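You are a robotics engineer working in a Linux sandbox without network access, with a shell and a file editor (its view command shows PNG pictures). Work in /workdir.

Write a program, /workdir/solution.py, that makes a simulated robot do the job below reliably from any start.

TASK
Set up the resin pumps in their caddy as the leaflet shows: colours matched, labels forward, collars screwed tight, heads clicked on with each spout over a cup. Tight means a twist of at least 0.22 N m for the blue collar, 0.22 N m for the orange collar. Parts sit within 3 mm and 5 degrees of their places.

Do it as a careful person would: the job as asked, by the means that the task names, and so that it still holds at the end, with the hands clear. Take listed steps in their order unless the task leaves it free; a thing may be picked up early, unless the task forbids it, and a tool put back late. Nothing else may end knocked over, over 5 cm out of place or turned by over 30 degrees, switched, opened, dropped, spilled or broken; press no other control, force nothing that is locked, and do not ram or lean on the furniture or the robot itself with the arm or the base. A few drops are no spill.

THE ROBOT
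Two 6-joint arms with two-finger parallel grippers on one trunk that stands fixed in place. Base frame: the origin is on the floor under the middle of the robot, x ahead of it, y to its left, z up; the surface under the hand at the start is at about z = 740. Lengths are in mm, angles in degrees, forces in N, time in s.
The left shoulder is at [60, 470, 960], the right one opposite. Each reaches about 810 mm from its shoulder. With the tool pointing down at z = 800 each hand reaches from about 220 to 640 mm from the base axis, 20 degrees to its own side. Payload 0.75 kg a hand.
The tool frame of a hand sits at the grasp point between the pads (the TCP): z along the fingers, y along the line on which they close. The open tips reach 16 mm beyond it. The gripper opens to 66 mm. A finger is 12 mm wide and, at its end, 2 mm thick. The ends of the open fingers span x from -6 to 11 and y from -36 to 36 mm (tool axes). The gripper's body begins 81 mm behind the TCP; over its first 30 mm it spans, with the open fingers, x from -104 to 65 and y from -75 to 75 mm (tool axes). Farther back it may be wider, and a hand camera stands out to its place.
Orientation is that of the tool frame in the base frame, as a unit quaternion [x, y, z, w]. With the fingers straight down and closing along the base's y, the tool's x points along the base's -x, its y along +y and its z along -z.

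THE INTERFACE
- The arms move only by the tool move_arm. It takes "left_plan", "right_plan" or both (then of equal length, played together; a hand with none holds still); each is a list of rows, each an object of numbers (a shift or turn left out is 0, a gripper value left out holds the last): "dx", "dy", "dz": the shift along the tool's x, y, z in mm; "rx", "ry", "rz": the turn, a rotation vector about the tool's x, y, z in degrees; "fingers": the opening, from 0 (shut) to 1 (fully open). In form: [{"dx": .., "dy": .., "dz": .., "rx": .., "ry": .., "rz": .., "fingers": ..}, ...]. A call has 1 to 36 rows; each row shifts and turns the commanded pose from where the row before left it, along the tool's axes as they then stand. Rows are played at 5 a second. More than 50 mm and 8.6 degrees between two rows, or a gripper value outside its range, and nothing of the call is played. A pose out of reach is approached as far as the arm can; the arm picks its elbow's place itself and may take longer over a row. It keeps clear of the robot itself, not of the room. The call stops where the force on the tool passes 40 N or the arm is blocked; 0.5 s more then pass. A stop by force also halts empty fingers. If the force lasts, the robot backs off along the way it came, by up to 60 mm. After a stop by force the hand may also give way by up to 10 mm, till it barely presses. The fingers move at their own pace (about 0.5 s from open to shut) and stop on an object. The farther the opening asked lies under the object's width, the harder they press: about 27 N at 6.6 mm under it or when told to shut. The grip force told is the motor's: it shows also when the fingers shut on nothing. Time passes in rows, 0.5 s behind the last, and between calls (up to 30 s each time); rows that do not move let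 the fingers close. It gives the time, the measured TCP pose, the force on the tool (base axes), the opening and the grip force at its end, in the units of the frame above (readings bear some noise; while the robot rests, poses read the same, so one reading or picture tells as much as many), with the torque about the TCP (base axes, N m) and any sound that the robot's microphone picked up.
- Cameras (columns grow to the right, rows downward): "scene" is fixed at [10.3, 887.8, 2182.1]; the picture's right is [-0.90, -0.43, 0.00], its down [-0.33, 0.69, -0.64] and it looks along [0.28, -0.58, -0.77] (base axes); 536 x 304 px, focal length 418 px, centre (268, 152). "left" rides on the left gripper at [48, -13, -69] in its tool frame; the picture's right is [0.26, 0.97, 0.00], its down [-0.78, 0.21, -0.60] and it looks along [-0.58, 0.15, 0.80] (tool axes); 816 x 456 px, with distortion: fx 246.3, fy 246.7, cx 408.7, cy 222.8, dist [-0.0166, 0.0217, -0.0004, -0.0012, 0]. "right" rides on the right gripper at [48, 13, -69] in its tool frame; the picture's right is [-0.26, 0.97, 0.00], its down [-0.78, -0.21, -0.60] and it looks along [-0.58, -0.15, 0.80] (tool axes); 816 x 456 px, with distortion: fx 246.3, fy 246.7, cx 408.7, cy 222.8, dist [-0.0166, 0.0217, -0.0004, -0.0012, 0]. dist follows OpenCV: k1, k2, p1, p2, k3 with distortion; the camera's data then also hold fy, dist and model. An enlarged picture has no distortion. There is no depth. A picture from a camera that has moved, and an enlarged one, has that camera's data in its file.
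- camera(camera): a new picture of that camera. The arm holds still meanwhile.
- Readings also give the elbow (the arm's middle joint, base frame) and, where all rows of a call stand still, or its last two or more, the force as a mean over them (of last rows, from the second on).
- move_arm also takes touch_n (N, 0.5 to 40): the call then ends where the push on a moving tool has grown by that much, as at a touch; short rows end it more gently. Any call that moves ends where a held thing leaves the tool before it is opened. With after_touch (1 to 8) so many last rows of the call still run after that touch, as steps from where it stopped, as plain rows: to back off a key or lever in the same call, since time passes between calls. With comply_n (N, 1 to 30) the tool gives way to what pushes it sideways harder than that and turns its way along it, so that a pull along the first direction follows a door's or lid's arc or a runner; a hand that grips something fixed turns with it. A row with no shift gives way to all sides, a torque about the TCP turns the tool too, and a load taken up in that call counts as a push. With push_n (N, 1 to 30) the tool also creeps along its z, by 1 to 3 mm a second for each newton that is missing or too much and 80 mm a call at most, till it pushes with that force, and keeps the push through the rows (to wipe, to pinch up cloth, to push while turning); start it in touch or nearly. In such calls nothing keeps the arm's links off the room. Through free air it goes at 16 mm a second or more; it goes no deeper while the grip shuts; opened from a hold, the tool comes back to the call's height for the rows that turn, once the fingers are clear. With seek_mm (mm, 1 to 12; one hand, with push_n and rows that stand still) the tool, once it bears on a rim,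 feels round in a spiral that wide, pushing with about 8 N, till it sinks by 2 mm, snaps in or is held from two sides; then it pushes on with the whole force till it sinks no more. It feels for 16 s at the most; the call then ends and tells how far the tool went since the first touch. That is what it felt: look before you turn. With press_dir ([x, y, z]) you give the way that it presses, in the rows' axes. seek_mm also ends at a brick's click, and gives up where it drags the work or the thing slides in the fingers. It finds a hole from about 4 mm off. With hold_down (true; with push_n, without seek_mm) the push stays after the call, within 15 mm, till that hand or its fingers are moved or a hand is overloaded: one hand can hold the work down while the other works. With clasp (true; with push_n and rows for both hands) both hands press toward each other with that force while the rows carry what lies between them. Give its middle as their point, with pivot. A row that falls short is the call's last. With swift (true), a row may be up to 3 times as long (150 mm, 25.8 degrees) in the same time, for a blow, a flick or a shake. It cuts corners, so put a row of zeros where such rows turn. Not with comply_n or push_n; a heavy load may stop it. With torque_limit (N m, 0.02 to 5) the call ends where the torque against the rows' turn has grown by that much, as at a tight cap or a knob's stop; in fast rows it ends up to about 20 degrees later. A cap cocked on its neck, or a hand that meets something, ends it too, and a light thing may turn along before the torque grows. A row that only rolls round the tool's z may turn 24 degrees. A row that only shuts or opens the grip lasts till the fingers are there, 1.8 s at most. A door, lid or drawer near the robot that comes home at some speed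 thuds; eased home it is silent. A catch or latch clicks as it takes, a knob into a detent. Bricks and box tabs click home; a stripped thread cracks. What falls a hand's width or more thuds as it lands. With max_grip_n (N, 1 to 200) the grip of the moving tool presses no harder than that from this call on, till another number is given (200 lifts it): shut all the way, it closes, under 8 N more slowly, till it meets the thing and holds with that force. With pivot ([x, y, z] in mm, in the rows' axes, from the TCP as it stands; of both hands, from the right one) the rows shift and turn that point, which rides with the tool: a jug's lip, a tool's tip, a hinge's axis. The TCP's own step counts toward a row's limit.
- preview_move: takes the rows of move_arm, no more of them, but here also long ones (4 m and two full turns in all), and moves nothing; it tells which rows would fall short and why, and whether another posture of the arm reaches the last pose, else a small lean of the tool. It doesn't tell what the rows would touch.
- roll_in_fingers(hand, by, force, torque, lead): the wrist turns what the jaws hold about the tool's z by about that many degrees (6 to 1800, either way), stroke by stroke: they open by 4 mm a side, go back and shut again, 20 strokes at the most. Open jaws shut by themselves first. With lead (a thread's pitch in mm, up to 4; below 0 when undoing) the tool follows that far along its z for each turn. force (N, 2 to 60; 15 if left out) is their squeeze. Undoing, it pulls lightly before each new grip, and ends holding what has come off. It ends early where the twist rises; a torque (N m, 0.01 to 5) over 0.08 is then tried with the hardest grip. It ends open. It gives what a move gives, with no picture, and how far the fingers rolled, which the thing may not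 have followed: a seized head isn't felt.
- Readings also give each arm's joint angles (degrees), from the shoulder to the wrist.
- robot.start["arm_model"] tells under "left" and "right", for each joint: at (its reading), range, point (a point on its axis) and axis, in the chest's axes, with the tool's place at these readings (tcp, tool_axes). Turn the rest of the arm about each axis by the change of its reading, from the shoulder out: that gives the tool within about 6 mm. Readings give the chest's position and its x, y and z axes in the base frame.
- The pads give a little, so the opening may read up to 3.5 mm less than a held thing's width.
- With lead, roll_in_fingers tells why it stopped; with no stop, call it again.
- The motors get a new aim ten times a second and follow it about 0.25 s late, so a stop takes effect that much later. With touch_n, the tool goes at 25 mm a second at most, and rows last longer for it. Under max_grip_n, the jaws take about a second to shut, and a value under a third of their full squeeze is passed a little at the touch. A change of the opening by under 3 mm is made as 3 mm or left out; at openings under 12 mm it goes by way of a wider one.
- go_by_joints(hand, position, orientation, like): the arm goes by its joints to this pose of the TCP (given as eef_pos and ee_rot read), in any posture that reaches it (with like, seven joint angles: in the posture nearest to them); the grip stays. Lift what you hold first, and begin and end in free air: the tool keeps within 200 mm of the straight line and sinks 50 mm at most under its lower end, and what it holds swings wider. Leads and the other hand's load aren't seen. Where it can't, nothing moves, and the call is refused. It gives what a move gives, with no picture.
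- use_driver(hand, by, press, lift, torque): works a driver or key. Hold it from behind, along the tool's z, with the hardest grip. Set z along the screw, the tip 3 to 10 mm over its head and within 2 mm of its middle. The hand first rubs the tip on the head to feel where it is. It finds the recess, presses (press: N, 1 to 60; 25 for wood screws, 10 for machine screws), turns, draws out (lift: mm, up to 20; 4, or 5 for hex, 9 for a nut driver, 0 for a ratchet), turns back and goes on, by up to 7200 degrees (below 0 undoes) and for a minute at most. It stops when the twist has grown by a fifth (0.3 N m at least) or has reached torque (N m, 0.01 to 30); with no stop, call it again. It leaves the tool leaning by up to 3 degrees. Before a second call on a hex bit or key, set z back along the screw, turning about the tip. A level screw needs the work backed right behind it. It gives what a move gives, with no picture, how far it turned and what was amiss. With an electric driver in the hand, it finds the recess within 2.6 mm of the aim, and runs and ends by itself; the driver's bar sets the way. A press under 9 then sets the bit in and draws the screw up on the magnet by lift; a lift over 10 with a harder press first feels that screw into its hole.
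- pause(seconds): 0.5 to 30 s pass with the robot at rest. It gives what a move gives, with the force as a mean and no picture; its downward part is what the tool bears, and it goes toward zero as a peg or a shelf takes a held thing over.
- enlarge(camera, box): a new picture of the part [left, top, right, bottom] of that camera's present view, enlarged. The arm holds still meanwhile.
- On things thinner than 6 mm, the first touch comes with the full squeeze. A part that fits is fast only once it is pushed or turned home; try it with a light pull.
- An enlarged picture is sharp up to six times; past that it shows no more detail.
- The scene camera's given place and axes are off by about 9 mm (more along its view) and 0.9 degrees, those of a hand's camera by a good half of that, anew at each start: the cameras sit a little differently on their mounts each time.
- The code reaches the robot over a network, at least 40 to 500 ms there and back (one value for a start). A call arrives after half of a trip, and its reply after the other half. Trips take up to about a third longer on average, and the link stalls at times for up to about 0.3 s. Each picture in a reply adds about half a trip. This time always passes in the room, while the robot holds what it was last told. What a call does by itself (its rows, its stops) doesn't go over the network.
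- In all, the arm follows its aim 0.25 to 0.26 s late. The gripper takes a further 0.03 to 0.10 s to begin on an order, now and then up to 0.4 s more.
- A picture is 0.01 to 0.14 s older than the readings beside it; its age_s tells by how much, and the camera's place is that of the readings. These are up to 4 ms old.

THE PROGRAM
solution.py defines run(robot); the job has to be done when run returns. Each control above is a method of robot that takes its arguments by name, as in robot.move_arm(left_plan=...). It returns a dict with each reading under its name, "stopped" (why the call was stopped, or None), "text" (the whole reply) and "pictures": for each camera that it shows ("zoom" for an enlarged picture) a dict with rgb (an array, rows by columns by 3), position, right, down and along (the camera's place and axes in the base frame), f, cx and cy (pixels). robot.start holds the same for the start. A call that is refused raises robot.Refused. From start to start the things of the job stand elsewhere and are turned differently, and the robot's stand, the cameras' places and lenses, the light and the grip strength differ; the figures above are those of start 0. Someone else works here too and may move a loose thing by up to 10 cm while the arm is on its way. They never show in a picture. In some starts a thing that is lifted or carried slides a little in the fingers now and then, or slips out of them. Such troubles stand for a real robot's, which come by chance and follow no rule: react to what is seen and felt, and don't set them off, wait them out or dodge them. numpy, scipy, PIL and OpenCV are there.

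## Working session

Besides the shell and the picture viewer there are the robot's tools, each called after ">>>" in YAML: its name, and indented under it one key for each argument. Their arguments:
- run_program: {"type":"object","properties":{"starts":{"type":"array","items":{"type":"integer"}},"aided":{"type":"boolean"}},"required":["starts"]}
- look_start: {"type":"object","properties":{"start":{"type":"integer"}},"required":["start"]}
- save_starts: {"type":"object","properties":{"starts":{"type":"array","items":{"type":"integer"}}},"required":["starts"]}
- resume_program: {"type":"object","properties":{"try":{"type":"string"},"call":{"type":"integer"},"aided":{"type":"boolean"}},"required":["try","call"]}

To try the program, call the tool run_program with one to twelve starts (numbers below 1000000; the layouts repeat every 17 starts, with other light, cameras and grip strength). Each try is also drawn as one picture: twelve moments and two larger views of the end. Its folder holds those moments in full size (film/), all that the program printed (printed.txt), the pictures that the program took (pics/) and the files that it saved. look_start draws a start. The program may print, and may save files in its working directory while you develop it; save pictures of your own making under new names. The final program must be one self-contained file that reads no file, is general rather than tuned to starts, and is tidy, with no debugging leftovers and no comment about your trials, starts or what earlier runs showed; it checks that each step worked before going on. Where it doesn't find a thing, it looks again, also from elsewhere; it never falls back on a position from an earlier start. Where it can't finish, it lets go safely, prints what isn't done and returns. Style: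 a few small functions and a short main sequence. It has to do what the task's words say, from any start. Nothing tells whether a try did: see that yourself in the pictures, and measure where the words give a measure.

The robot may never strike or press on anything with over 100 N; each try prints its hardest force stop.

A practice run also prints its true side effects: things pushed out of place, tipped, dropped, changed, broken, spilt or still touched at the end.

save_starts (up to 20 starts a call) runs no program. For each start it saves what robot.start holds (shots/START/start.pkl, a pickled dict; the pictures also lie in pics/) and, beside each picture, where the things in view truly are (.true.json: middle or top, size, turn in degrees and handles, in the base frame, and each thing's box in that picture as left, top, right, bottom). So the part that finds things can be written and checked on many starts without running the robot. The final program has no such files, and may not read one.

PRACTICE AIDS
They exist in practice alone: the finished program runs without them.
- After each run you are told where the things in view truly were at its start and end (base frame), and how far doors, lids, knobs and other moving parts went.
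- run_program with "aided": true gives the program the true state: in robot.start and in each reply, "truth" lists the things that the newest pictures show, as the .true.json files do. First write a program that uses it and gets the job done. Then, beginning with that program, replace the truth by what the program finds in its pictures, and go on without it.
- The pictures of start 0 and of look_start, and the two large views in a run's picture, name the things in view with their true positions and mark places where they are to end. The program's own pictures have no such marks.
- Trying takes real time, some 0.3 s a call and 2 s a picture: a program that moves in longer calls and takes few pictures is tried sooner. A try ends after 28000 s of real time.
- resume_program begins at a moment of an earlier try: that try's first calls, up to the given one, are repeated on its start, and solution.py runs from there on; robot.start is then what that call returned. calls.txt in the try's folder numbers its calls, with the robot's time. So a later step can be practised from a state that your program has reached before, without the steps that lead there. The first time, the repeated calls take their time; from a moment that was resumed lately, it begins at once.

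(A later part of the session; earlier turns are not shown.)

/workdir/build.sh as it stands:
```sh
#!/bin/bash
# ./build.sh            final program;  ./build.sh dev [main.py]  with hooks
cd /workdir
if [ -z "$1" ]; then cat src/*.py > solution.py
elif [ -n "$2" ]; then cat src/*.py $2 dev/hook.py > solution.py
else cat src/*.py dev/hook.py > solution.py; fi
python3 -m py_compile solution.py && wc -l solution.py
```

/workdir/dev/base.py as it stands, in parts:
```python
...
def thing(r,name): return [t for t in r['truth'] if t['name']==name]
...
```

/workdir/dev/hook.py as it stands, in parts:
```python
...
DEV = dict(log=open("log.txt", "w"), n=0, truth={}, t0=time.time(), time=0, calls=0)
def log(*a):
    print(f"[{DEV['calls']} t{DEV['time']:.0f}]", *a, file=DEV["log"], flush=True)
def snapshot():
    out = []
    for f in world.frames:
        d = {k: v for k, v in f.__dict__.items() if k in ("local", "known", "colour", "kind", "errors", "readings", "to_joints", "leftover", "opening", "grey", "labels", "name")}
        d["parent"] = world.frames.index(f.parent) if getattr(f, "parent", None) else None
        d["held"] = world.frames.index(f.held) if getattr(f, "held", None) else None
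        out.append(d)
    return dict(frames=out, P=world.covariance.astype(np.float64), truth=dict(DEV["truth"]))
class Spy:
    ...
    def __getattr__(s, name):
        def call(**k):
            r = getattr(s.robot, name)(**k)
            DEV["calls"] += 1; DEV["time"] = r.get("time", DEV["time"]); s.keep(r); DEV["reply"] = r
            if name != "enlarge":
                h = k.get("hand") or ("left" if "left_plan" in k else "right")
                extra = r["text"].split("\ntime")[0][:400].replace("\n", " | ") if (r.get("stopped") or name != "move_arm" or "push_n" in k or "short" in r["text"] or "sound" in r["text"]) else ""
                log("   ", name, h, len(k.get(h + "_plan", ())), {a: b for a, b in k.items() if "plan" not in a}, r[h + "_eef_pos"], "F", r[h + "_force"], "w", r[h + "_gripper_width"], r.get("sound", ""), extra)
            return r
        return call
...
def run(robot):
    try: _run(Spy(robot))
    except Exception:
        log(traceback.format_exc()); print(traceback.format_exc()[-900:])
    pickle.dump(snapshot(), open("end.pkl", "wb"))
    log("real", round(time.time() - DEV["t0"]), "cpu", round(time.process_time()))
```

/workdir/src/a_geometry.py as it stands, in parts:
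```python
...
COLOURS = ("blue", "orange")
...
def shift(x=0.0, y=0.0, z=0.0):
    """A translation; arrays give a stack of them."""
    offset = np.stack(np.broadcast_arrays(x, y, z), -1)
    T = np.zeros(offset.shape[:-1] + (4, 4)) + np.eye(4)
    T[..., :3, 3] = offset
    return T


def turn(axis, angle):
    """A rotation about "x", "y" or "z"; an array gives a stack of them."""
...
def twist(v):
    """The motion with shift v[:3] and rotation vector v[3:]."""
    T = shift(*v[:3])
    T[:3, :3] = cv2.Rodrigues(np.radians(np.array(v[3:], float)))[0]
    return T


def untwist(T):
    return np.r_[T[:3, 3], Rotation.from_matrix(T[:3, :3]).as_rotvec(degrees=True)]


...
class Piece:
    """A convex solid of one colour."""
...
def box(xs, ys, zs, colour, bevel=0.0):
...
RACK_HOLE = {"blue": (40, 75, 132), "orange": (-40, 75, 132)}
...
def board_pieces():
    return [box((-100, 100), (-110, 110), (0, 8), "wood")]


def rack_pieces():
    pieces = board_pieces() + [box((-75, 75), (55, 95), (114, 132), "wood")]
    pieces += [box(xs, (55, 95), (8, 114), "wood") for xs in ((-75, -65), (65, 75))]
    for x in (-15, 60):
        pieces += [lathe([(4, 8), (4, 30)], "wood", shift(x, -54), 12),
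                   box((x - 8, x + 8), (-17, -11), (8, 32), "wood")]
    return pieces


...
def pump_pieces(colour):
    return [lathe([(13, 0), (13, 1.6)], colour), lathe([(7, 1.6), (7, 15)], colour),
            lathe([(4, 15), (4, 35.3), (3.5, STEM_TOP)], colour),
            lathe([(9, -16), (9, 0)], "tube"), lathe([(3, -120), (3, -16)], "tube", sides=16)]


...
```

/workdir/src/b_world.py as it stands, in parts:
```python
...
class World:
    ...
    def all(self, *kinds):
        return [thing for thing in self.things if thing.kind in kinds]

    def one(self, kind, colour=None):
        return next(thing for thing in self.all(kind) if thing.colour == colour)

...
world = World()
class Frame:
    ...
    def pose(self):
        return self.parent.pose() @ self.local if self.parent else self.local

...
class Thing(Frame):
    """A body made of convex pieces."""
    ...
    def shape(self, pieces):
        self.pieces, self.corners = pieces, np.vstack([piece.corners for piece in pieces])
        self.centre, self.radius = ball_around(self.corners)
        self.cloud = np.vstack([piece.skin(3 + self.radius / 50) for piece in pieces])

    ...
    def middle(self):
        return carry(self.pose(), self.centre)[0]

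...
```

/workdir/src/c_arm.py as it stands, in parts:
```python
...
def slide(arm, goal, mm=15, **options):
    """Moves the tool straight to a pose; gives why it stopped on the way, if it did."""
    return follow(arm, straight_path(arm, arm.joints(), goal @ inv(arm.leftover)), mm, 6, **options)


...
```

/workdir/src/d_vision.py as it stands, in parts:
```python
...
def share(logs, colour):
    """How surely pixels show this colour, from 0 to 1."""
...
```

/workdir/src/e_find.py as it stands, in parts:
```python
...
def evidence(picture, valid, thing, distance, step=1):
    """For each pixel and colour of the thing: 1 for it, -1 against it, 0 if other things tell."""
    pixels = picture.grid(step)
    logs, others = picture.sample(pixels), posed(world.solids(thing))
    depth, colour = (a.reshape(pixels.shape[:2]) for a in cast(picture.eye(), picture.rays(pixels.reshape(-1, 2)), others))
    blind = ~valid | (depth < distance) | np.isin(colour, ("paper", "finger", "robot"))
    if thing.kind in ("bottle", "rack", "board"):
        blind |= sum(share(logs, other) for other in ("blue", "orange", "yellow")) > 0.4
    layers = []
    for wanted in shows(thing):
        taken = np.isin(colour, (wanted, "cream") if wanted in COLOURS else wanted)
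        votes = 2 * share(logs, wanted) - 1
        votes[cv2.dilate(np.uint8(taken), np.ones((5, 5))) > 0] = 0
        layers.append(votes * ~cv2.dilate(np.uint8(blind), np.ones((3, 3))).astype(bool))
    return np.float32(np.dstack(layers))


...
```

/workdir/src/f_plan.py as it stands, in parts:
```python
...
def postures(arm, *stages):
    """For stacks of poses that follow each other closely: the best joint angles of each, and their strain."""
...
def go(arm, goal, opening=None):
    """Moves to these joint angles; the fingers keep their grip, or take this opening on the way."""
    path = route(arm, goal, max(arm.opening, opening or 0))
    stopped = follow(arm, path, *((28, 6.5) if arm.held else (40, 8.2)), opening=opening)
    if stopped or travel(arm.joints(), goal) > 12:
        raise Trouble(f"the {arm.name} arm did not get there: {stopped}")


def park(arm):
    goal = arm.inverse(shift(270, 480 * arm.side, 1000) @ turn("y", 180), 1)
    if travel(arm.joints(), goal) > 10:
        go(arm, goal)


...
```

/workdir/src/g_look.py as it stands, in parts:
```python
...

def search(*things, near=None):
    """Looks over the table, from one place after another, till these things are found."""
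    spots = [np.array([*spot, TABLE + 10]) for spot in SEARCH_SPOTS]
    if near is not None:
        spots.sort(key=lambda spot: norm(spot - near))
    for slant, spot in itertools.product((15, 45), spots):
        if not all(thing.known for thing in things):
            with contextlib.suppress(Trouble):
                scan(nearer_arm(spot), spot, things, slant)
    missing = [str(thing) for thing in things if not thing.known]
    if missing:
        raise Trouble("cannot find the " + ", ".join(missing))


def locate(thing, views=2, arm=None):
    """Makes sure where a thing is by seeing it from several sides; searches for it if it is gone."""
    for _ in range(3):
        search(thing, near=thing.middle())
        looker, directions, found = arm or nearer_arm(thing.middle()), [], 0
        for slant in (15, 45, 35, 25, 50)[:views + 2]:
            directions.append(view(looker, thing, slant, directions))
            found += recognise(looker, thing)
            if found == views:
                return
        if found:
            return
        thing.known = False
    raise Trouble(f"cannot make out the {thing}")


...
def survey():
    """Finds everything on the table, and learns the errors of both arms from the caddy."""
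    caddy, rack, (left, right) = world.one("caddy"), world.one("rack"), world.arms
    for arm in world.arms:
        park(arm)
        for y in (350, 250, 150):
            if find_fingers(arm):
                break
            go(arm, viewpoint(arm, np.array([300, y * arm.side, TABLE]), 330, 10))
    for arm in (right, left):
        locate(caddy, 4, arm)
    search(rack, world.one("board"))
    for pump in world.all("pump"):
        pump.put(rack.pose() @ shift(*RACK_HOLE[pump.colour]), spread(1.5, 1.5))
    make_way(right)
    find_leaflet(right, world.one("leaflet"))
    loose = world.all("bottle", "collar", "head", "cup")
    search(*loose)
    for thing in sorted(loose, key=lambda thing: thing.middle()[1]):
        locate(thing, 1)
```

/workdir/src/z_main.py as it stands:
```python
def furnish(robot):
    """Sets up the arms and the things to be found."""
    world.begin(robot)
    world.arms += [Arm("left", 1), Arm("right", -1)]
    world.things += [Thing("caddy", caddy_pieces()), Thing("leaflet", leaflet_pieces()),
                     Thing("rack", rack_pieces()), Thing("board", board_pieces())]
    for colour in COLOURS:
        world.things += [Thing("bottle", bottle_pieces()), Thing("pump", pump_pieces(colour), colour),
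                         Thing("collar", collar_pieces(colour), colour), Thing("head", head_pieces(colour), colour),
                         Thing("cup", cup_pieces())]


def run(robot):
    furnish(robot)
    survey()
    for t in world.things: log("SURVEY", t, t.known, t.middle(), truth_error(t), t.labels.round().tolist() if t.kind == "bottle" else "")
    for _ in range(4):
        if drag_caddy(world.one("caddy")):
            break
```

>>> run_program:
  starts: [1,2,11]
  aided: true

```text
start 1: the program ran to its end; ended at 265 s after 171 calls; force stops 0; side effects: none; picture: runs/013_start1/film.png
truly, at the start (base frame, mm): pump caddy middle [535.0, -86.0, 760.0], turned -87.0 degrees; square resin bottle middle [691.0, 128.0, 768.0], turned -94.0 degrees; blue pump middle [540.0, -423.0, 830.0], turned -98.0 degrees; dosing cup middle [372.0, 95.0, 756.0], turned 79.0 degrees; square hardener bottle middle [417.0, 208.0, 812.0], turned 36.0 degrees; orange pump middle [551.0, -343.0, 830.0], turned -98.0 degrees; dosing cup middle [494.0, 193.0, 769.0], turned 168.0 degrees; blue collar middle [495.0, -413.0, 757.0], turned -9.0 degrees; blue pump head middle [327.0, -396.0, 753.0], turned -77.0 degrees; orange collar middle [400.0, -319.0, 757.0], turned 132.0 degrees; orange pump head middle [399.0, -522.0, 752.0], turned -107.0 degrees; bottle board middle [516.0, 150.0, 744.0], turned -91.0 degrees; pump board middle [471.0, -373.0, 806.0], turned -98.0 degrees
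truly, at the end (base frame, mm): pump caddy middle [360.0, -102.0, 760.0], turned 178.0 degrees; square resin bottle middle [691.0, 128.0, 768.0], turned -94.0 degrees; blue pump middle [540.0, -423.0, 830.0], turned -98.0 degrees; dosing cup middle [372.0, 95.0, 756.0], turned 79.0 degrees; square hardener bottle middle [417.0, 208.0, 812.0], turned 36.0 degrees; orange pump middle [551.0, -343.0, 830.0], turned -98.0 degrees; dosing cup middle [494.0, 193.0, 769.0], turned 168.0 degrees; blue collar middle [495.0, -413.0, 757.0], turned -9.0 degrees; blue pump head middle [327.0, -396.0, 753.0], turned -77.0 degrees; orange collar middle [400.0, -319.0, 757.0], turned 132.0 degrees; orange pump head middle [399.0, -522.0, 752.0], turned -107.0 degrees; bottle board middle [516.0, 150.0, 744.0], turned -91.0 degrees; pump board middle [471.0, -373.0, 806.0], turned -98.0 degrees

start 2: the program ran to its end; ended at 235 s after 154 calls; force stops 0; side effects: none; picture: runs/013_start2/film.png
truly, at the start (base frame, mm): pump caddy middle [625.0, -94.0, 760.0], turned -103.0 degrees; square resin bottle middle [670.0, 126.0, 812.0], turned 176.0 degrees; blue pump middle [642.0, -388.0, 830.0], turned -93.0 degrees; dosing cup middle [456.0, 58.0, 769.0], turned -93.0 degrees; square hardener bottle middle [610.0, 238.0, 812.0], turned -111.0 degrees; orange pump middle [647.0, -308.0, 830.0], turned -93.0 degrees; dosing cup middle [497.0, 142.0, 769.0], turned 81.0 degrees; blue collar middle [634.0, -446.0, 757.0], turned 133.0 degrees; blue pump head middle [501.0, -327.0, 758.0], turned -123.0 degrees; orange collar middle [458.0, -250.0, 754.0], turned -85.0 degrees; orange pump head middle [558.0, -413.0, 758.0], turned 108.0 degrees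; pump board middle [570.0, -343.0, 806.0], turned -93.0 degrees
truly, at the end (base frame, mm): pump caddy middle [565.0, -88.0, 760.0], turned -144.0 degrees; square resin bottle middle [670.0, 126.0, 812.0], turned 176.0 degrees; blue pump middle [642.0, -388.0, 830.0], turned -93.0 degrees; dosing cup middle [456.0, 58.0, 769.0], turned -93.0 degrees; square hardener bottle middle [610.0, 238.0, 812.0], turned -111.0 degrees; orange pump middle [647.0, -308.0, 830.0], turned -93.0 degrees; dosing cup middle [497.0, 142.0, 769.0], turned 81.0 degrees; blue collar middle [634.0, -446.0, 757.0], turned 133.0 degrees; blue pump head middle [501.0, -327.0, 758.0], turned -123.0 degrees; orange collar middle [458.0, -250.0, 754.0], turned -85.0 degrees; orange pump head middle [558.0, -413.0, 758.0], turned 108.0 degrees; pump board middle [570.0, -343.0, 806.0], turned -93.0 degrees; bottle board middle [562.0, 154.0, 744.0], turned -90.0 degrees; leaflet middle [863.0, -29.0, 873.0], turned -89.0 degrees
Traceback (most recent call last):
  File "solution.py", line 1533, in run
    try: _run(Spy(robot))
         ~~~~^^^^^^^^^^^^
  File "solution.py", line 1470, in run
    if drag_caddy(world.one("caddy")):
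       ~~~~~~~~~~^^^^^^^^^^^^^^^^^^^^
  File "solution.py", line 1443, in drag_caddy
    close_on(arm, caddy, options.grips.poses[grip], width, options.q[0][grip])
    ~~~~~~~~^^^^^^^^^^^^^^^^^^^^^^^^^^^^^^^^^^^^^^^^^^^^^^^^^^^^^^^^^^^^^^^^^^
  File "solution.py", line 1366, in close_on
    raise Trouble(f"the fingers met something at the {thing}")
<run_path>.Trouble: the fingers met something at the caddy

start 11: the program ran to its end; ended at 170 s after 115 calls; force stops 0; side effects: none; picture: runs/013_start11/film.png
truly, at the start (base frame, mm): pump caddy middle [570.0, -106.0, 760.0], turned -90.0 degrees; square resin bottle middle [579.0, 102.0, 812.0], turned -85.0 degrees; blue pump middle [595.0, -378.0, 830.0], turned -85.0 degrees; dosing cup middle [474.0, 111.0, 769.0], turned -56.0 degrees; square hardener bottle middle [495.0, 236.0, 812.0], turned 156.0 degrees; orange pump middle [588.0, -298.0, 830.0], turned -85.0 degrees; dosing cup middle [415.0, 212.0, 769.0], turned -12.0 degrees; blue collar middle [402.0, -257.0, 754.0], turned -13.0 degrees; blue pump head middle [369.0, -458.0, 752.0], turned -138.0 degrees; orange collar middle [602.0, -443.0, 755.0], turned 12.0 degrees; orange pump head middle [515.0, -400.0, 769.0], turned -64.0 degrees; bottle board middle [507.0, 137.0, 744.0], turned -94.0 degrees; pump board middle [517.0, -344.0, 806.0], turned -85.0 degrees; leaflet middle [762.0, -18.0, 873.0], turned -89.0 degrees
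truly, at the end (base frame, mm): pump caddy middle [570.0, -106.0, 760.0], turned -90.0 degrees; square resin bottle middle [579.0, 102.0, 812.0], turned -85.0 degrees; blue pump middle [595.0, -378.0, 830.0], turned -85.0 degrees; dosing cup middle [474.0, 111.0, 769.0], turned -56.0 degrees; square hardener bottle middle [495.0, 236.0, 812.0], turned 156.0 degrees; orange pump middle [588.0, -298.0, 830.0], turned -85.0 degrees; dosing cup middle [415.0, 212.0, 769.0], turned -12.0 degrees; blue collar middle [402.0, -257.0, 754.0], turned -13.0 degrees; blue pump head middle [369.0, -458.0, 752.0], turned -138.0 degrees; orange collar middle [602.0, -443.0, 755.0], turned 12.0 degrees; orange pump head middle [515.0, -400.0, 769.0], turned -64.0 degrees; pump board middle [517.0, -344.0, 806.0], turned -85.0 degrees
Traceback (most recent call last):
  File "solution.py", line 1533, in run
    try: _run(Spy(robot))
         ~~~~^^^^^^^^^^^^
  File "solution.py", line 1467, in run
    survey()
    ~~~~~~^^
  File "solution.py", line 1247, in survey
    search(rack, world.one("board"))
    ~~~~~~^^^^^^^^^^^^^^^^^^^^^^^^^^
  File "solution.py", line 1209, in search
    raise Trouble("cannot find the " + ", ".join(missing))
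<run_path>.Trouble: cannot find the board
```

```bash
cd /workdir; cat > dev/lg <<'E'
#!/bin/bash
# lg run [grep-pattern] : compact log
f=$(ls -d /workdir/runs/$1)/log.txt
sed -e 's/move_arm //; s/  */ /g; s/\[ /[/g' $f | cut -c1-${W:-190}
E
chmod +x dev/lg; dev/lg 013_start1 | grep -v "PIC" | awk '/SURVEY/{f=1} f||/fused/' | head -150; dev/lg 013_start2 | tail -2;  dev/lg 013_start11 | tail -1
```

```text
[19 t28] fused caddy q 0.92 seen 1.00 chi 1 err [1.6 5.5 0. ] tilt 0/0 yaw -91/-87
[19 t28] fused caddy q 0.92 seen 1.00 chi 0 err [1.5 5.6 0. ] tilt 0/0 yaw -91/-87
[21 t30] fused caddy q 0.96 seen 1.00 chi 1 err [-1.9 5.6 0. ] tilt 0/0 yaw -90/-87
[23 t32] fused caddy q 0.93 seen 0.95 chi 5 err [-12.2 9.7 0. ] tilt 0/0 yaw -87/-87
[25 t37] fused caddy q 0.78 seen 0.99 chi 1 err [-11.1 9.7 0. ] tilt 0/0 yaw -87/-87
[27 t40] fused caddy q 0.97 seen 0.99 chi 1 err [-11.7 10.1 0. ] tilt 0/0 yaw -87/-87
[31 t47] fused caddy q 0.96 seen 0.86 chi 3 err [-6. 3.4 0. ] tilt 0/0 yaw -87/-87
[32 t47] fused caddy q 0.97 seen 0.87 chi 0 err [-6.2 3.7 0. ] tilt 0/0 yaw -87/-87
[34 t52] fused caddy q 0.91 seen 0.99 chi 5 err [-5.3 1.6 0. ] tilt 0/0 yaw -87/-87
[36 t56] fused caddy q 0.83 seen 1.00 chi 2 err [-5.5 1.7 0.1] tilt 0/0 yaw -87/-87
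[38 t58] fused caddy q 0.82 seen 0.99 chi 4 err [-5.7 1.7 0.1] tilt 0/0 yaw -87/-87
[41 t65] fused caddy q 0.92 seen 1.00 chi 0 err [-5.7 1.8 0.1] tilt 0/0 yaw -87/-87
[43 t67] fused rack q 0.93 seen 0.92 chi 2 err [-5.9 -0.5 -0. ] tilt 0/0 yaw -98/-98
[43 t67] fused rack q 0.93 seen 0.92 chi 0 err [-5.6 -0.7 -0. ] tilt 0/0 yaw -98/-98
[46 t73] fused board q 0.83 seen 0.93 chi 2 err [-4. 0.7 -0.1] tilt 0/0 yaw 89/-91
[46 t73] fused board q 0.83 seen 0.93 chi 1 err [-4.2 1. -0.1] tilt 0/0 yaw 89/-91
[51 t82] fused caddy q 0.93 seen 0.99 chi 0 err [-5.6 1.8 0.1] tilt 0/0 yaw -87/-87
[53 t84] fused rack q 0.95 seen 0.88 chi 1 err [-5.6 -0.5 -0.1] tilt 0/0 yaw -98/-98
[53 t84] fused blue collar q 0.99 seen 1.00 chi 0 err [-6.2 1.2 1.7] tilt 0/0 yaw -2/-9
[53 t84] fused blue collar q 0.98 seen 1.00 chi 0 err [-6.3 1.3 1.9] tilt 0/0 yaw -2/-9
[53 t84] fused blue head q 0.96 seen 1.00 chi 0 err [-7.1 0.5 -1.3] tilt 15/15 yaw -166/-77
[53 t84] fused blue head q 0.95 seen 1.00 chi 0 err [-7.1 0.5 -1.3] tilt 15/15 yaw -166/-77
[53 t84] fused orange collar q 0.96 seen 1.00 chi 0 err [-6.1 1.1 1.2] tilt 1/0 yaw -2/132
[53 t84] fused orange collar q 0.96 seen 1.00 chi 0 err [-6.1 1.1 1.4] tilt 1/0 yaw -2/132
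[53 t84] fused orange head q 0.98 seen 0.72 chi 0 err [-7.5 -1.2 -0.5] tilt 178/180 yaw -17/-107
[53 t84] fused orange head q 0.98 seen 0.71 chi 0 err [-7.5 -1.3 -0.5] tilt 178/180 yaw -17/-107
[56 t92] fused board q 0.83 seen 0.95 chi 1 err [-4.4 1.1 -0.1] tilt 0/0 yaw 89/-91
[56 t92] fused bottle q 0.99 seen 0.98 chi 0 err [-4.2 2.3 -1.6] tilt 1/0 yaw 36/36
[56 t92] fused bottle q 0.99 seen 0.98 chi 0 err [-4.2 2.3 -1.6] tilt 1/0 yaw 36/36
[56 t92] fused cup q 0.95 seen 0.86 chi 0 err [-4.9 2.6 1.4] tilt 82/83 yaw 151/79
[56 t92] fused cup q 0.98 seen 0.86 chi 1 err [-4.8 3. 2.8] tilt 81/83 yaw 132/79
[56 t92] fused cup q 0.91 seen 0.95 chi 0 err [-0.8 0.2 -10. ] tilt 2/0 yaw -2/168
[56 t92] fused cup q 0.88 seen 0.94 chi 0 err [-0.7 0.2 -10.2] tilt 2/0 yaw -2/168
[59 t98] fused rack q 0.92 seen 0.54 chi 10 err [-4.4 1. -0.1] tilt 0/0 yaw -98/-98
[62 t103] fused board q 0.94 seen 0.55 chi 3 err [-4.4 1.8 -0.1] tilt 0/0 yaw 89/-91
[65 t110] fused rack q 1.00 seen 0.47 chi 4 err [-4.8 1.1 -0.1] tilt 0/0 yaw -98/-98
[68 t115] fused board q 0.94 seen 0.52 chi 9 err [-3.2 0.5 -0.1] tilt 0/0 yaw 89/-91
[71 t120] fused caddy q 0.94 seen 0.52 chi 1 err [-4.8 2. 0.1] tilt 0/0 yaw -87/-87
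[71 t120] fused board q 0.95 seen 0.52 chi 18 err [-1.8 2. -0.3] tilt 0/0 yaw 89/-91
[73 t122] fused rack q 0.91 seen 0.42 chi 3 err [-5.2 0.1 -0.2] tilt 0/0 yaw -98/-98
[76 t127] fused caddy q 0.91 seen 0.46 chi 2 err [-4.5 1.4 0.4] tilt 0/0 yaw -87/-87
[76 t127] fused board q 0.97 seen 0.45 chi 8 err [-1.9 2.3 -0.3] tilt 0/0 yaw 89/-91
[79 t132] fused caddy q 0.81 seen 0.47 chi 1 err [-4.6 1.4 0.4] tilt 0/0 yaw -87/-87
[79 t132] fused rack q 0.92 seen 0.37 chi 9 err [-6. 0.3 -0.4] tilt 0/0 yaw -98/-98
[85 t142] fused rack q 0.87 seen 0.35 chi 3 err [-5.9 0.4 -0.4] tilt 0/0 yaw -98/-98
[87 t146] fused rack q 0.98 seen 0.26 chi 3 err [-5.6 0.6 -0.4] tilt 0/0 yaw -98/-98
[89 t150] fused caddy q 0.92 seen 0.95 chi 1 err [-4.4 1.6 0.6] tilt 0/0 yaw -87/-87
[89 t150] fused board q 0.98 seen 0.25 chi 8 err [-2.3 2.4 -0.3] tilt 0/0 yaw 89/-91
[89 t150] fused bottle q 0.75 seen 1.00 chi 0 err [-8.1 -4.1 3.9] tilt 95/90 yaw -138/-94
[89 t150] fused bottle q 0.75 seen 1.00 chi 0 err [-8.2 -4.1 3.9] tilt 95/90 yaw -138/-94
[91 t154] fused orange head q 0.88 seen 1.00 chi 2 err [-7.1 0.7 -0.6] tilt 179/180 yaw -17/-107
[93 t159] fused blue collar q 0.96 seen 1.00 chi 1 err [-5.9 2.4 1.3] tilt 0/0 yaw -2/-9
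[95 t161] fused blue head q 0.97 seen 1.00 chi 4 err [-6.8 2.5 -0.6] tilt 15/15 yaw -166/-77
[97 t163] fused orange collar q 0.98 seen 1.00 chi 1 err [-6.1 2.4 1.3] tilt 0/0 yaw -2/132
[100 t171] fused cup q 0.99 seen 1.00 chi 7 err [-3.8 3.2 0.6] tilt 82/83 yaw 150/79
[106 t180] fused bottle q 0.77 seen 0.99 chi 0 err [-7. 3.3 -0.8] tilt 89/90 yaw -67/-94
[107 t180] fused bottle q 0.74 seen 0.99 chi 0 err [-7. 3.3 -0.8] tilt 89/90 yaw -64/-94
[110 t185] fused cup q 0.92 seen 1.00 chi 0 err [-8.7 2.4 -5.1] tilt 2/0 yaw 1/168
[111 t185] fused cup q 0.72 seen 0.96 chi 12 err [-8.5 2.5 -4. ] tilt 2/0 yaw 1/168
[113 t188] fused bottle q 0.94 seen 1.00 chi 7 err [-4.1 3.4 -1.7] tilt 0/0 yaw 36/36
[113 t188] SURVEY caddy True [529.9 -83.7 760.7] err [-5.1 2.3 0.7] tilt 0/0 yaw -87/-87 
[113 t188] SURVEY leaflet True [791.4 -70.4 871.5] err [-30.6 2.6 -1.5] tilt 0/0 yaw -100/-99 
[113 t188] SURVEY rack True [465.1 -371.6 805.6] err [-5.9 1.4 -0.4] tilt 0/0 yaw -98/-98 
[113 t188] SURVEY board True [512.5 153. 743.7] err [-3.5 3. -0.3] tilt 0/0 yaw 89/-91 
[113 t188] SURVEY bottle True [412.9 211.4 810.3] err [-4.1 3.4 -1.7] tilt 0/0 yaw 36/36 [[0.0, 0.0, 0.0], [0.0, 0.0, 0.0], [0.0, 0.0, 0.0], [0.0, 0.0, 0.0]]
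[113 t188] SURVEY blue pump True [534.3 -423.5 829.9] err [-5.7 -0.5 -0.1] tilt 0/0 yaw -98/-98 
[113 t188] SURVEY blue collar True [488.5 -410.1 758.1] err [-6.5 2.9 1.1] tilt 0/0 yaw -1/-9 
[113 t188] SURVEY blue head True [320. -393.2 752.4] err [-7. 2.8 -0.6] tilt 15/15 yaw -166/-77 
[113 t188] SURVEY cup True [368.1 98.1 756.6] err [-3.9 3.1 0.6] tilt 82/83 yaw 151/79 
[113 t188] SURVEY bottle True [684.8 131.7 766.9] err [-6.2 3.7 -1.1] tilt 89/90 yaw -56/-94 [[0.0, 0.0, 0.0], [0.0, 0.0, 0.0], [0.0, 0.0, 63.0], [59.0, 0.0, 4.0]]
[113 t188] SURVEY orange pump True [545.1 -344.3 829.9] err [-5.9 -1.3 -0.1] tilt 0/0 yaw -98/-98 
[113 t188] SURVEY orange collar True [393.6 -316.1 758.3] err [-6.4 2.9 1.3] tilt 0/0 yaw -2/132 
[113 t188] SURVEY orange head True [391.4 -520.8 751.4] err [-7.6 1.2 -0.6] tilt 179/180 yaw -17/-107 
[113 t188] SURVEY cup True [487.4 195.4 764.2] err [-6.6 2.4 -4.8] tilt 2/0 yaw 1/168 
[114 t192] right 15 {} [529.4, -74.4, 808.6] F [-7.5, -8.2, 2.2] w 66.1 
[115 t193] right 1 {} [530.6, -72.7, 810.1] F [3.8, 4.1, -2.9] w 66.1 
[116 t194] right 1 {} [532.7, -71.7, 819.5] F [9.5, 10.8, -4.2] w 66.1 
[117 t195] right 1 {} [530.1, -74.1, 819.3] F [6.9, 7.3, -4.7] w 66.1 
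[118 t195] fused caddy q 0.92 seen 0.56 chi 3 err [-5.2 2.2 0.7] tilt 0/0 yaw -87/-87
[119 t196] right 3 {} [539.4, -73.0, 804.8] F [-9.2, -7.6, 2.5] w 66.1 
[120 t197] right 1 {} [540.4, -71.8, 802.0] F [-7.7, -8.3, 3.7] w 66.1 
[121 t197] fused caddy q 0.92 seen 0.48 chi 1 err [-5.3 2.1 0.7] tilt 0/0 yaw -87/-87
[122 t199] right 4 {'touch_n': 15} [551.7, -70.1, 780.0] F [-10.8, -9.7, 2.8] w 66.1 
[123 t201] right 2 {'max_grip_n': 200} [552.6, -70.9, 779.5] F [-9.2, -8.7, 3.7] w 52.6 
[124 t208] right 36 {} [398.4, -115.5, 780.6] F [21.4, 2.5, 5.6] w 54.9 
[125 t210] right 2 {} [386.9, -113.1, 780.6] F [17.9, 2.5, -3.0] w 54.9 
[126 t211] right 2 {} [380.6, -111.9, 782.4] F [16.2, 0.8, 1.5] w 65.2 
[127 t212] right 4 {} [340.3, -63.5, 816.9] F [-7.4, -12.4, 1.1] w 65.9 
[128 t215] left 10 {} [276.6, 477.6, 1003.9] F [5.3, -0.3, 2.4] w 66.1 
[129 t217] right 4 {} [390.1, -73.7, 936.8] F [8.8, 11.1, 1.8] w 65.9 
[130 t217] fused caddy q 0.93 seen 0.96 chi 5 err [-6.5 2.7 -0. ] tilt 0/0 yaw -176/-176
[131 t219] right 4 {} [378.9, -117.5, 822.0] F [6.4, 8.8, -3.3] w 65.9 
[132 t219] fused caddy q 0.91 seen 0.65 chi 1 err [-6.4 2.2 -0. ] tilt 0/0 yaw -176/-176
[133 t221] right 3 {} [378.9, -119.1, 801.7] F [1.1, -0.5, 1.9] w 65.9 
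[134 t221] fused caddy q 0.90 seen 0.59 chi 1 err [-6.6 2.3 -0. ] tilt 0/0 yaw -176/-176
[135 t223] right 4 {'touch_n': 15} [379.0, -118.9, 775.6] F [1.2, 2.5, 3.3] w 65.9 
[136 t224] right 1 {} [377.5, -119.9, 774.5] F [-5.0, -5.2, 2.2] w 65.9 
[137 t224] right 1 {} [378.2, -120.7, 775.8] F [-1.7, -0.9, -3.9] w 65.9 
[138 t225] right 1 {} [381.2, -119.7, 776.2] F [0.8, 2.4, -4.5] w 65.9 
[139 t227] right 2 {'max_grip_n': 200} [379.8, -119.8, 776.1] F [-4.7, -3.8, -2.2] w 52.6 
[140 t229] right 8 {} [372.1, -118.2, 775.9] F [18.2, 2.1, 0.0] w 52.9 
[141 t230] right 2 {} [364.3, -111.3, 775.9] F [14.8, 4.2, -5.7] w 66.1 
[142 t232] right 4 {} [342.3, -100.2, 819.3] F [0.3, -1.4, -4.4] w 65.9 
[143 t233] right 4 {} [343.1, -74.8, 938.8] F [0.2, 0.1, -5.2] w 65.9 
[144 t233] fused caddy q 0.95 seen 0.97 chi 2 err [-6.5 2.2 0. ] tilt 0/0 yaw 179/179
[145 t236] right 4 {} [366.8, -116.0, 827.0] F [0.4, 1.9, 2.5] w 65.9 
[146 t237] right 1 {} [365.1, -119.4, 822.9] F [-0.1, 0.9, 2.4] w 65.9 
[147 t237] fused caddy q 0.92 seen 0.65 chi 2 err [-6.5 2.1 -0. ] tilt 0/0 yaw 179/179
[148 t238] right 2 {} [364.9, -120.7, 801.1] F [0.4, 0.6, 3.1] w 65.9 
[149 t238] fused caddy q 0.90 seen 0.59 chi 1 err [-6.7 1.9 -0. ] tilt 0/0 yaw 179/179
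[150 t240] right 4 {'touch_n': 15} [364.0, -121.9, 775.2] F [0.6, 1.4, 2.3] w 65.9 
[151 t241] right 1 {} [362.7, -123.6, 774.6] F [-6.0, -7.3, 1.6] w 65.9 
[152 t242] right 1 {} [365.7, -121.7, 775.4] F [-5.8, -5.2, 2.4] w 65.9 
[153 t243] right 1 {} [366.3, -120.9, 776.2] F [-5.2, -6.4, 1.1] w 65.9 
[154 t244] right 2 {'max_grip_n': 200} [365.3, -120.9, 775.8] F [-3.2, -2.1, 3.2] w 52.6 
[155 t246] right 6 {} [365.2, -119.7, 775.8] F [5.5, -13.7, 3.5] w 52.6 
[156 t247] right 2 {} [357.8, -110.0, 776.0] F [0.3, -10.5, 1.2] w 66.1 
[157 t249] right 4 {} [340.8, -98.4, 818.7] F [-0.2, -0.8, -4.6] w 65.5 
[158 t250] right 4 {} [332.8, -76.2, 936.9] F [-0.5, 0.2, -4.3] w 65.5 
[159 t250] fused caddy q 0.94 seen 0.97 chi 1 err [-6.7 1.6 0. ] tilt 0/0 yaw 178/179
[160 t253] right 4 {} [360.6, -118.7, 824.8] F [0.3, 0.8, 2.7] w 65.5 
[161 t254] right 1 {} [361.5, -119.9, 821.5] F [-0.2, 0.2, 2.5] w 65.5 
[162 t254] fused caddy q 0.91 seen 0.65 chi 1 err [-6.7 1.8 0. ] tilt 0/0 yaw 178/179
[163 t255] right 2 {} [361.4, -121.1, 801.7] F [0.4, 1.9, 2.9] w 65.5 
[164 t255] fused caddy q 0.89 seen 0.60 chi 0 err [-6.8 1.6 0. ] tilt 0/0 yaw 178/179
[165 t257] right 4 {'touch_n': 15} [362.0, -121.6, 775.6] F [-0.1, 0.8, 2.2] w 65.5 
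[166 t258] right 2 {'max_grip_n': 200} [361.7, -121.7, 775.1] F [1.4, 3.4, 7.6] w 52.6 
[167 t260] right 7 {} [361.8, -120.4, 775.1] F [-1.5, -17.8, 8.9] w 52.6 
[168 t262] right 2 {} [354.6, -110.8, 773.3] F [0.2, -9.2, 1.8] w 66.1 
[169 t263] right 4 {} [340.3, -101.5, 814.7] F [0.2, 0.1, -4.9] w 66.1 
[170 t265] right 4 {} [328.7, -77.1, 936.7] F [0.9, -1.1, -3.8] w 66.1 
[171 t265] fused caddy q 0.92 seen 0.96 chi 1 err [-6.7 2.2 0. ] tilt 0/0 yaw 178/178
[171 t265] real 152 cpu 22

[154 t235] real 137 cpu 26
[115 t170] real 97 cpu 13
```

```bash
cd /workdir; dev/lg 013_start2 | grep -v "PIC" | awk '/SURVEY/{f=1} f' | grep -v fused | head -60 | cut -c1-170
```

```text
[120 t191] SURVEY caddy True [622.5 -101. 760.4] err [-2.5 -7. 0.4] tilt 0/0 yaw -104/-103 
[120 t191] SURVEY leaflet True [831.1 -40.9 871.5] err [-31.9 -11.9 -1.5] tilt 0/0 yaw -90/-89 
[120 t191] SURVEY rack True [563.7 148.1 805.9] err [-6.3 491.1 -0.1] tilt 0/0 yaw 89/-93 
[120 t191] SURVEY board True [565.7 -350.5 743.6] err [3.7 -504.5 -0.4] tilt 0/0 yaw 86/-90 
[120 t191] SURVEY bottle True [613.3 230.5 811. ] err [3.3 -7.5 -1. ] tilt 2/0 yaw 69/-111 [[0.0, 0.0, 0.0], [0.0, 0.0, 0.0], [0.0, 0.0, 0.0], [0.0, 0.0, 0.0]]
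[120 t191] SURVEY blue pump True [491.3 189.3 829.9] err [-150.7 577.3 -0.1] tilt 0/0 yaw 89/-93 
[120 t191] SURVEY blue collar True [628.6 -454.6 758.5] err [-5.4 -8.6 1.5] tilt 0/0 yaw 58/133 
[120 t191] SURVEY blue head True [496.2 -334.1 757.8] err [-4.8 -7.1 -0.2] tilt 9/9 yaw 146/-123 
[120 t191] SURVEY cup True [498.7 133.8 766.8] err [1.7 -8.2 -2.2] tilt 0/0 yaw -6/81 
[120 t191] SURVEY bottle True [670.9 118.2 813. ] err [0.9 -7.8 1. ] tilt 1/0 yaw -5/176 [[0.0, 0.0, 63.0], [0.0, 0.0, 0.0], [0.0, 0.0, 0.0], [0.0, 0.0, 63.0]]
[120 t191] SURVEY orange pump True [490.6 109.3 829.9] err [-156.4 417.3 -0.1] tilt 0/0 yaw 89/-93 
[120 t191] SURVEY orange collar True [455.1 -255.8 756.9] err [-2.9 -5.8 2.9] tilt 22/21 yaw -152/-85 
[120 t191] SURVEY orange head True [553.3 -420.5 757.8] err [-4.7 -7.5 -0.2] tilt 8/9 yaw 18/108 
[120 t191] SURVEY cup True [454.9 54. 767.1] err [-1.1 -4. -1.9] tilt 2/0 yaw -4/-93 
[121 t197] right 21 {} [601.7, -183.4, 813.7] F [-10.0, -7.9, 3.0] w 25.0 
[122 t198] right 2 {} [605.0, -180.2, 815.1] F [-3.7, -3.3, -1.2] w 25.0 
[123 t199] right 1 {} [603.1, -178.3, 814.5] F [4.5, 1.2, -2.0] w 25.0 
[125 t200] right 3 {} [610.8, -177.5, 797.1] F [-11.6, -7.2, 2.1] w 25.0 
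[126 t201] right 1 {} [611.3, -181.2, 793.8] F [12.3, 9.0, -4.0] w 25.0 
[127 t202] right 1 {} [610.8, -182.2, 794.1] F [9.4, 7.1, -4.9] w 25.0 
[129 t203] right 1 {} [611.4, -181.9, 797.1] F [3.7, 1.3, -3.4] w 25.0 
[130 t205] right 5 {'touch_n': 15} [622.1, -182.2, 781.7] F [-11.9, -7.1, 2.6] w 25.0 
[131 t206] right 1 {} [624.3, -184.9, 777.5] F [-11.2, -6.9, 2.5] w 25.0 
[132 t206] right 1 {} [625.0, -185.3, 776.0] F [-11.0, -7.9, 2.6] w 25.0 
[133 t207] right 1 {} [623.8, -186.6, 774.6] F [-4.7, -3.7, 2.0] w 25.0 
[134 t208] right 2 {'max_grip_n': 200} [623.9, -184.3, 774.8] F [-0.4, 0.0, 2.4] w 4.7 
[135 t213] right 19 {} [505.0, -154.2, 770.8] F [-2.8, -9.0, 1.7] w 7.5 
[136 t214] right 2 {} [497.4, -149.3, 769.7] F [0.3, -1.2, 1.5] w 24.4 
[137 t216] right 4 {} [486.6, -130.4, 801.7] F [0.9, -1.1, -4.5] w 24.4 
[138 t220] left 18 {} [266.6, 477.0, 995.2] F [4.9, -0.3, 2.4] w 66.0 
[139 t222] right 5 {} [535.9, -112.8, 940.4] F [9.9, 8.4, 0.5] w 66.0 
[143 t225] right 4 {} [565.0, -118.1, 830.3] F [-13.0, -9.5, 1.4] w 66.0 
[144 t226] right 1 {} [569.9, -115.9, 827.8] F [-13.1, -8.4, 0.5] w 66.0 
[145 t227] right 1 {} [572.5, -117.6, 828.6] F [2.1, 1.2, -2.0] w 66.0 
[147 t228] right 3 {} [575.9, -116.7, 808.7] F [-10.8, -7.1, 1.3] w 66.0 
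[149 t229] right 1 {} [575.6, -117.5, 807.6] F [-12.9, -9.6, 1.2] w 66.0 
[150 t230] right 1 {} [575.0, -113.0, 806.4] F [13.4, 8.6, -2.3] w 66.0 
[151 t231] right 1 {} [572.3, -113.8, 805.6] F [9.4, 7.5, -2.2] w 66.0 
[152 t232] right 5 {'touch_n': 15} [573.8, -112.2, 801.9] F [6.4, 4.4, -1.7] w 66.0 time: 232.4 | left_eef_pos: [264.8, 476.4, 993.9] | left_ee_rot: [0.003, 1.0, -0.026, 
[153 t234] right 4 {'touch_n': 15} [574.1, -112.1, 791.0] F [12.8, 9.0, -3.0] w 66.0 time: 234.0 | left_eef_pos: [264.8, 476.4, 993.8] | left_ee_rot: [0.003, 1.0, -0.026,
[154 t235] right 2 {'touch_n': 15} [576.4, -113.1, 789.7] F [10.1, 5.9, -0.5] w 66.0 time: 235.4 | left_eef_pos: [264.7, 476.5, 993.8] | left_ee_rot: [0.003, 1.0, -0.026,
[154 t235] Traceback (most recent call last):
 File "solution.py", line 1533, in run
 try: _run(Spy(robot))
 ~~~~^^^^^^^^^^^^
 File "solution.py", line 1470, in run
 if drag_caddy(world.one("caddy")):
 ~~~~~~~~~~^^^^^^^^^^^^^^^^^^^^
 File "solution.py", line 1443, in drag_caddy
 close_on(arm, caddy, options.grips.poses[grip], width, options.q[0][grip])
 ~~~~~~~~^^^^^^^^^^^^^^^^^^^^^^^^^^^^^^^^^^^^^^^^^^^^^^^^^^^^^^^^^^^^^^^^^^
 File "solution.py", line 1366, in close_on
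 raise Trouble(f"the fingers met something at the {thing}")
<run_path>.Trouble: the fingers met something at the caddy

[154 t235] real 137 cpu 26
```

```bash
cd /workdir; head -c 600 runs/013_start1/calls.txt; python3 - <<'E'
p='dev/hook.py';s=open(p).read()
s=s.replace('''DEV["reply"] = r
''','''DEV["reply"] = r
            DEV.setdefault("all", []).append((name, k, {a: b for a, b in r.items() if a not in ("pictures", "truth")}))
''')
s=s.replace('''    pickle.dump(snapshot(), open("end.pkl", "wb"))''','''    pickle.dump(snapshot(), open("end.pkl", "wb")); pickle.dump((DEV.get("all"), {a: b for a, b in robot.start.items() if a != "pictures"}), open("calls.pkl", "wb"))''')
s=s.replace('''extra = r["text"].split("\\ntime")[0][:400].replace("\\n", " | ") if (r.get("stopped") or name != "move_arm" or "push_n" in k or "short" in r["text"] or "sound" in r["text"]) else ""''','''extra = " | ".join(l for l in r["text"].split("\\n") if not l.startswith(("time", "left_", "right_", "chest", "picture", "scene", "Picture")))[:500]''')
open(p,'w').write(s)

p='src/e_find.py';s=open(p).read()
s=s.replace('''    if thing.kind in ("bottle", "rack", "board"):
        blind |= sum(share(logs, other) for other in ("blue", "orange", "yellow")) > 0.4
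''','''    coloured = sum(share(logs, other) for other in ("blue", "orange", "yellow")) > 0.4
''')
s=s.replace('''        taken = np.isin(colour, (wanted, "cream") if wanted in COLOURS else wanted)
        votes = 2 * share(logs, wanted) - 1
        votes[cv2.dilate(np.uint8(taken), np.ones((5, 5))) > 0] = 0
        layers.append(votes * ~cv2.dilate(np.uint8(blind), np.ones((3, 3))).astype(bool))
''','''        taken = np.isin(colour, (wanted, "cream") if wanted in (*COLOURS, "wood") else wanted)
        hidden = blind | coloured & (wanted in ("cream", "wood"))
        mute = cv2.dilate(np.uint8(taken), np.ones((5, 5))) | cv2.dilate(np.uint8(hidden), np.ones((3, 3)))
        layers.append((2 * share(logs, wanted) - 1) * (mute == 0))
''')
open(p,'w').write(s)
p='src/a_geometry.py';s=open(p).read()
s=s.replace('''def rack_pieces():
    pieces = board_pieces() + [box((-75, 75), (55, 95), (114, 132), "wood")]
''','''def rack_pieces(*hanging):
    """The pump rack, with the tops of the pumps of these colours."""
    pieces = board_pieces() + [box((-75, 75), (55, 95), (114, 132), "wood")]
    pieces += [Piece(piece.corners + RACK_HOLE[colour], colour) for colour in hanging for piece in pump_pieces(colour)[:3]]
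''')
open(p,'w').write(s)
p='src/z_main.py';s=open(p).read()
s=s.replace('Thing("rack", rack_pieces())','Thing("rack", rack_pieces(*COLOURS))')
open(p,'w').write(s)
p='src/g_look.py';s=open(p).read()
s=s.replace('''    search(rack, world.one("board"))
''','''    locate(rack, 1)
    rack.shape(rack_pieces())
''').replace('''    search(*loose)
''','''    search(*loose)
    with contextlib.suppress(Trouble):
        search(world.one("board"), near=world.all("bottle")[0].middle(), count=4)
''').replace('''def search(*things, near=None):''','''def search(*things, near=None, count=None):''').replace("itertools.product((15, 45), spots):","itertools.product((15, 45), spots[:count]):")
s=s.replace("        search(thing, near=thing.middle())\n","        search(thing, near=last)\n        last = thing.middle()\n").replace('''    for _ in range(3):
        search(thing''','''    last = None
    for _ in range(3):
        search(thing''')
open(p,'w').write(s)
E
cat > dev/m_fric.py <<'E'

def run(robot):
    furnish(robot)
    left, right = world.arms
    park(left)
    draw = np.random.default_rng(int(robot.start["left_eef_pos"][0]))
    for arm in (right, left):
        for spot, lean in (((330, -90, 960), 0), ((520, -350, 1000), 35), ((300, -60, 990), 50)):
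            T = shift(spot[0], -spot[1] * arm.side, spot[2]) @ turn("z", -50 * arm.side) @ turn("y", 180 - lean)
            go(arm, postures(arm, T[None])[0][0, 0])
            for k in range(24):
                step = np.r_[draw.normal(size=3) * (2.5 if k % 3 else 7), 0, 0, 0]
                goal = arm.pose() @ twist(step)
                slide(arm, goal, 8 if k % 2 else 3)
                log("MISS", k, step[:3], untwist(inv(goal) @ arm.pose()))
        park(arm)
E
./build.sh dev dev/m_fric.py
```

```text
1 4.1 s move_arm
2 4.3 s enlarge
3 6.5 s move_arm
4 6.7 s enlarge
5 9.3 s move_arm
6 9.4 s enlarge
7 11.8 s move_arm
8 14.3 s move_arm
9 14.4 s enlarge
10 16.3 s move_arm
11 16.5 s enlarge
12 18.7 s move_arm
13 20.4 s move_arm
14 20.6 s enlarge
15 22.3 s move_arm
16 22.4 s enlarge
17 25.2 s move_arm
18 28.1 s move_arm
19 28.3 s enlarge
20 29.8 s move_arm
21 29.9 s enlarge
22 32.2 s move_arm
23 32.4 s enlarge
24 36.7 s move_arm
25 36.8 s enlarge
26 39.6 s move_arm
27 39.8 s enlarge
28 43.5 s move_arm
29 47.2 s move_arm
30 47.4 s enlarge
31 47.7 s enlarge
32 48.3 s enlarge
33 51.5 s move_arm
34 1560 solution.py
```

>>> run_program:
  starts: [3,4]

```text
start 3: the program ran to its end; ended at 217 s after 153 calls; force stops 0; side effects: none; picture: runs/014_start3/film.png
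truly, at the start (base frame, mm): pump caddy middle [537.0, -101.0, 760.0], turned -89.0 degrees; square resin bottle middle [479.0, 187.0, 812.0], turned 87.0 degrees; blue pump middle [598.0, -381.0, 830.0], turned -86.0 degrees; dosing cup middle [462.0, 64.0, 769.0], turned -40.0 degrees; square hardener bottle middle [619.0, 232.0, 812.0], turned 50.0 degrees; orange pump middle [594.0, -301.0, 830.0], turned -86.0 degrees; dosing cup middle [371.0, 195.0, 756.0], turned 50.0 degrees; blue collar middle [421.0, -449.0, 754.0], turned -71.0 degrees; blue pump head middle [501.0, -381.0, 760.0], turned -71.0 degrees; orange collar middle [514.0, -271.0, 757.0], turned -67.0 degrees; orange pump head middle [496.0, -408.0, 771.0], turned 94.0 degrees; pump board middle [521.0, -346.0, 806.0], turned -86.0 degrees; bottle board middle [507.0, 154.0, 744.0], turned -97.0 degrees
truly, at the end (base frame, mm): pump caddy middle [537.0, -101.0, 760.0], turned -89.0 degrees; square resin bottle middle [479.0, 187.0, 812.0], turned 87.0 degrees; blue pump middle [598.0, -381.0, 830.0], turned -86.0 degrees; dosing cup middle [462.0, 64.0, 769.0], turned -40.0 degrees; square hardener bottle middle [619.0, 232.0, 812.0], turned 50.0 degrees; orange pump middle [594.0, -301.0, 830.0], turned -86.0 degrees; dosing cup middle [371.0, 195.0, 756.0], turned 50.0 degrees; blue collar middle [421.0, -449.0, 754.0], turned -71.0 degrees; blue pump head middle [501.0, -381.0, 760.0], turned -71.0 degrees; orange collar middle [514.0, -271.0, 757.0], turned -67.0 degrees; orange pump head middle [496.0, -408.0, 771.0], turned 94.0 degrees; pump board middle [521.0, -346.0, 806.0], turned -86.0 degrees

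start 4: the program ran to its end; ended at 196 s after 153 calls; force stops 0; side effects: none; picture: runs/014_start4/film.png
truly, at the start (base frame, mm): pump caddy middle [536.0, -50.0, 760.0], turned -10.0 degrees; square resin bottle middle [586.0, 122.0, 812.0], turned 122.0 degrees; blue pump middle [621.0, -330.0, 830.0], turned -85.0 degrees; dosing cup middle [423.0, 140.0, 769.0], turned 19.0 degrees; square hardener bottle middle [529.0, 219.0, 812.0], turned -13.0 degrees; orange pump middle [614.0, -250.0, 830.0], turned -85.0 degrees; dosing cup middle [435.0, 273.0, 769.0], turned -27.0 degrees; blue collar middle [562.0, -188.0, 755.0], turned -146.0 degrees; blue pump head middle [491.0, -297.0, 758.0], turned 94.0 degrees; orange collar middle [420.0, -234.0, 755.0], turned -176.0 degrees; orange pump head middle [519.0, -359.0, 771.0], turned 95.0 degrees; bottle board middle [512.0, 212.0, 744.0], turned -102.0 degrees; pump board middle [542.0, -296.0, 806.0], turned -85.0 degrees
truly, at the end (base frame, mm): pump caddy middle [536.0, -50.0, 760.0], turned -10.0 degrees; square resin bottle middle [586.0, 122.0, 812.0], turned 122.0 degrees; blue pump middle [621.0, -330.0, 830.0], turned -85.0 degrees; dosing cup middle [423.0, 140.0, 769.0], turned 19.0 degrees; square hardener bottle middle [529.0, 219.0, 812.0], turned -13.0 degrees; orange pump middle [614.0, -250.0, 830.0], turned -85.0 degrees; dosing cup middle [435.0, 273.0, 769.0], turned -27.0 degrees; blue collar middle [562.0, -188.0, 755.0], turned -146.0 degrees; blue pump head middle [491.0, -297.0, 758.0], turned 94.0 degrees; orange collar middle [420.0, -234.0, 755.0], turned -176.0 degrees; orange pump head middle [519.0, -359.0, 771.0], turned 95.0 degrees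; pump board middle [542.0, -296.0, 806.0], turned -85.0 degrees; bottle board middle [512.0, 212.0, 744.0], turned -102.0 degrees
```

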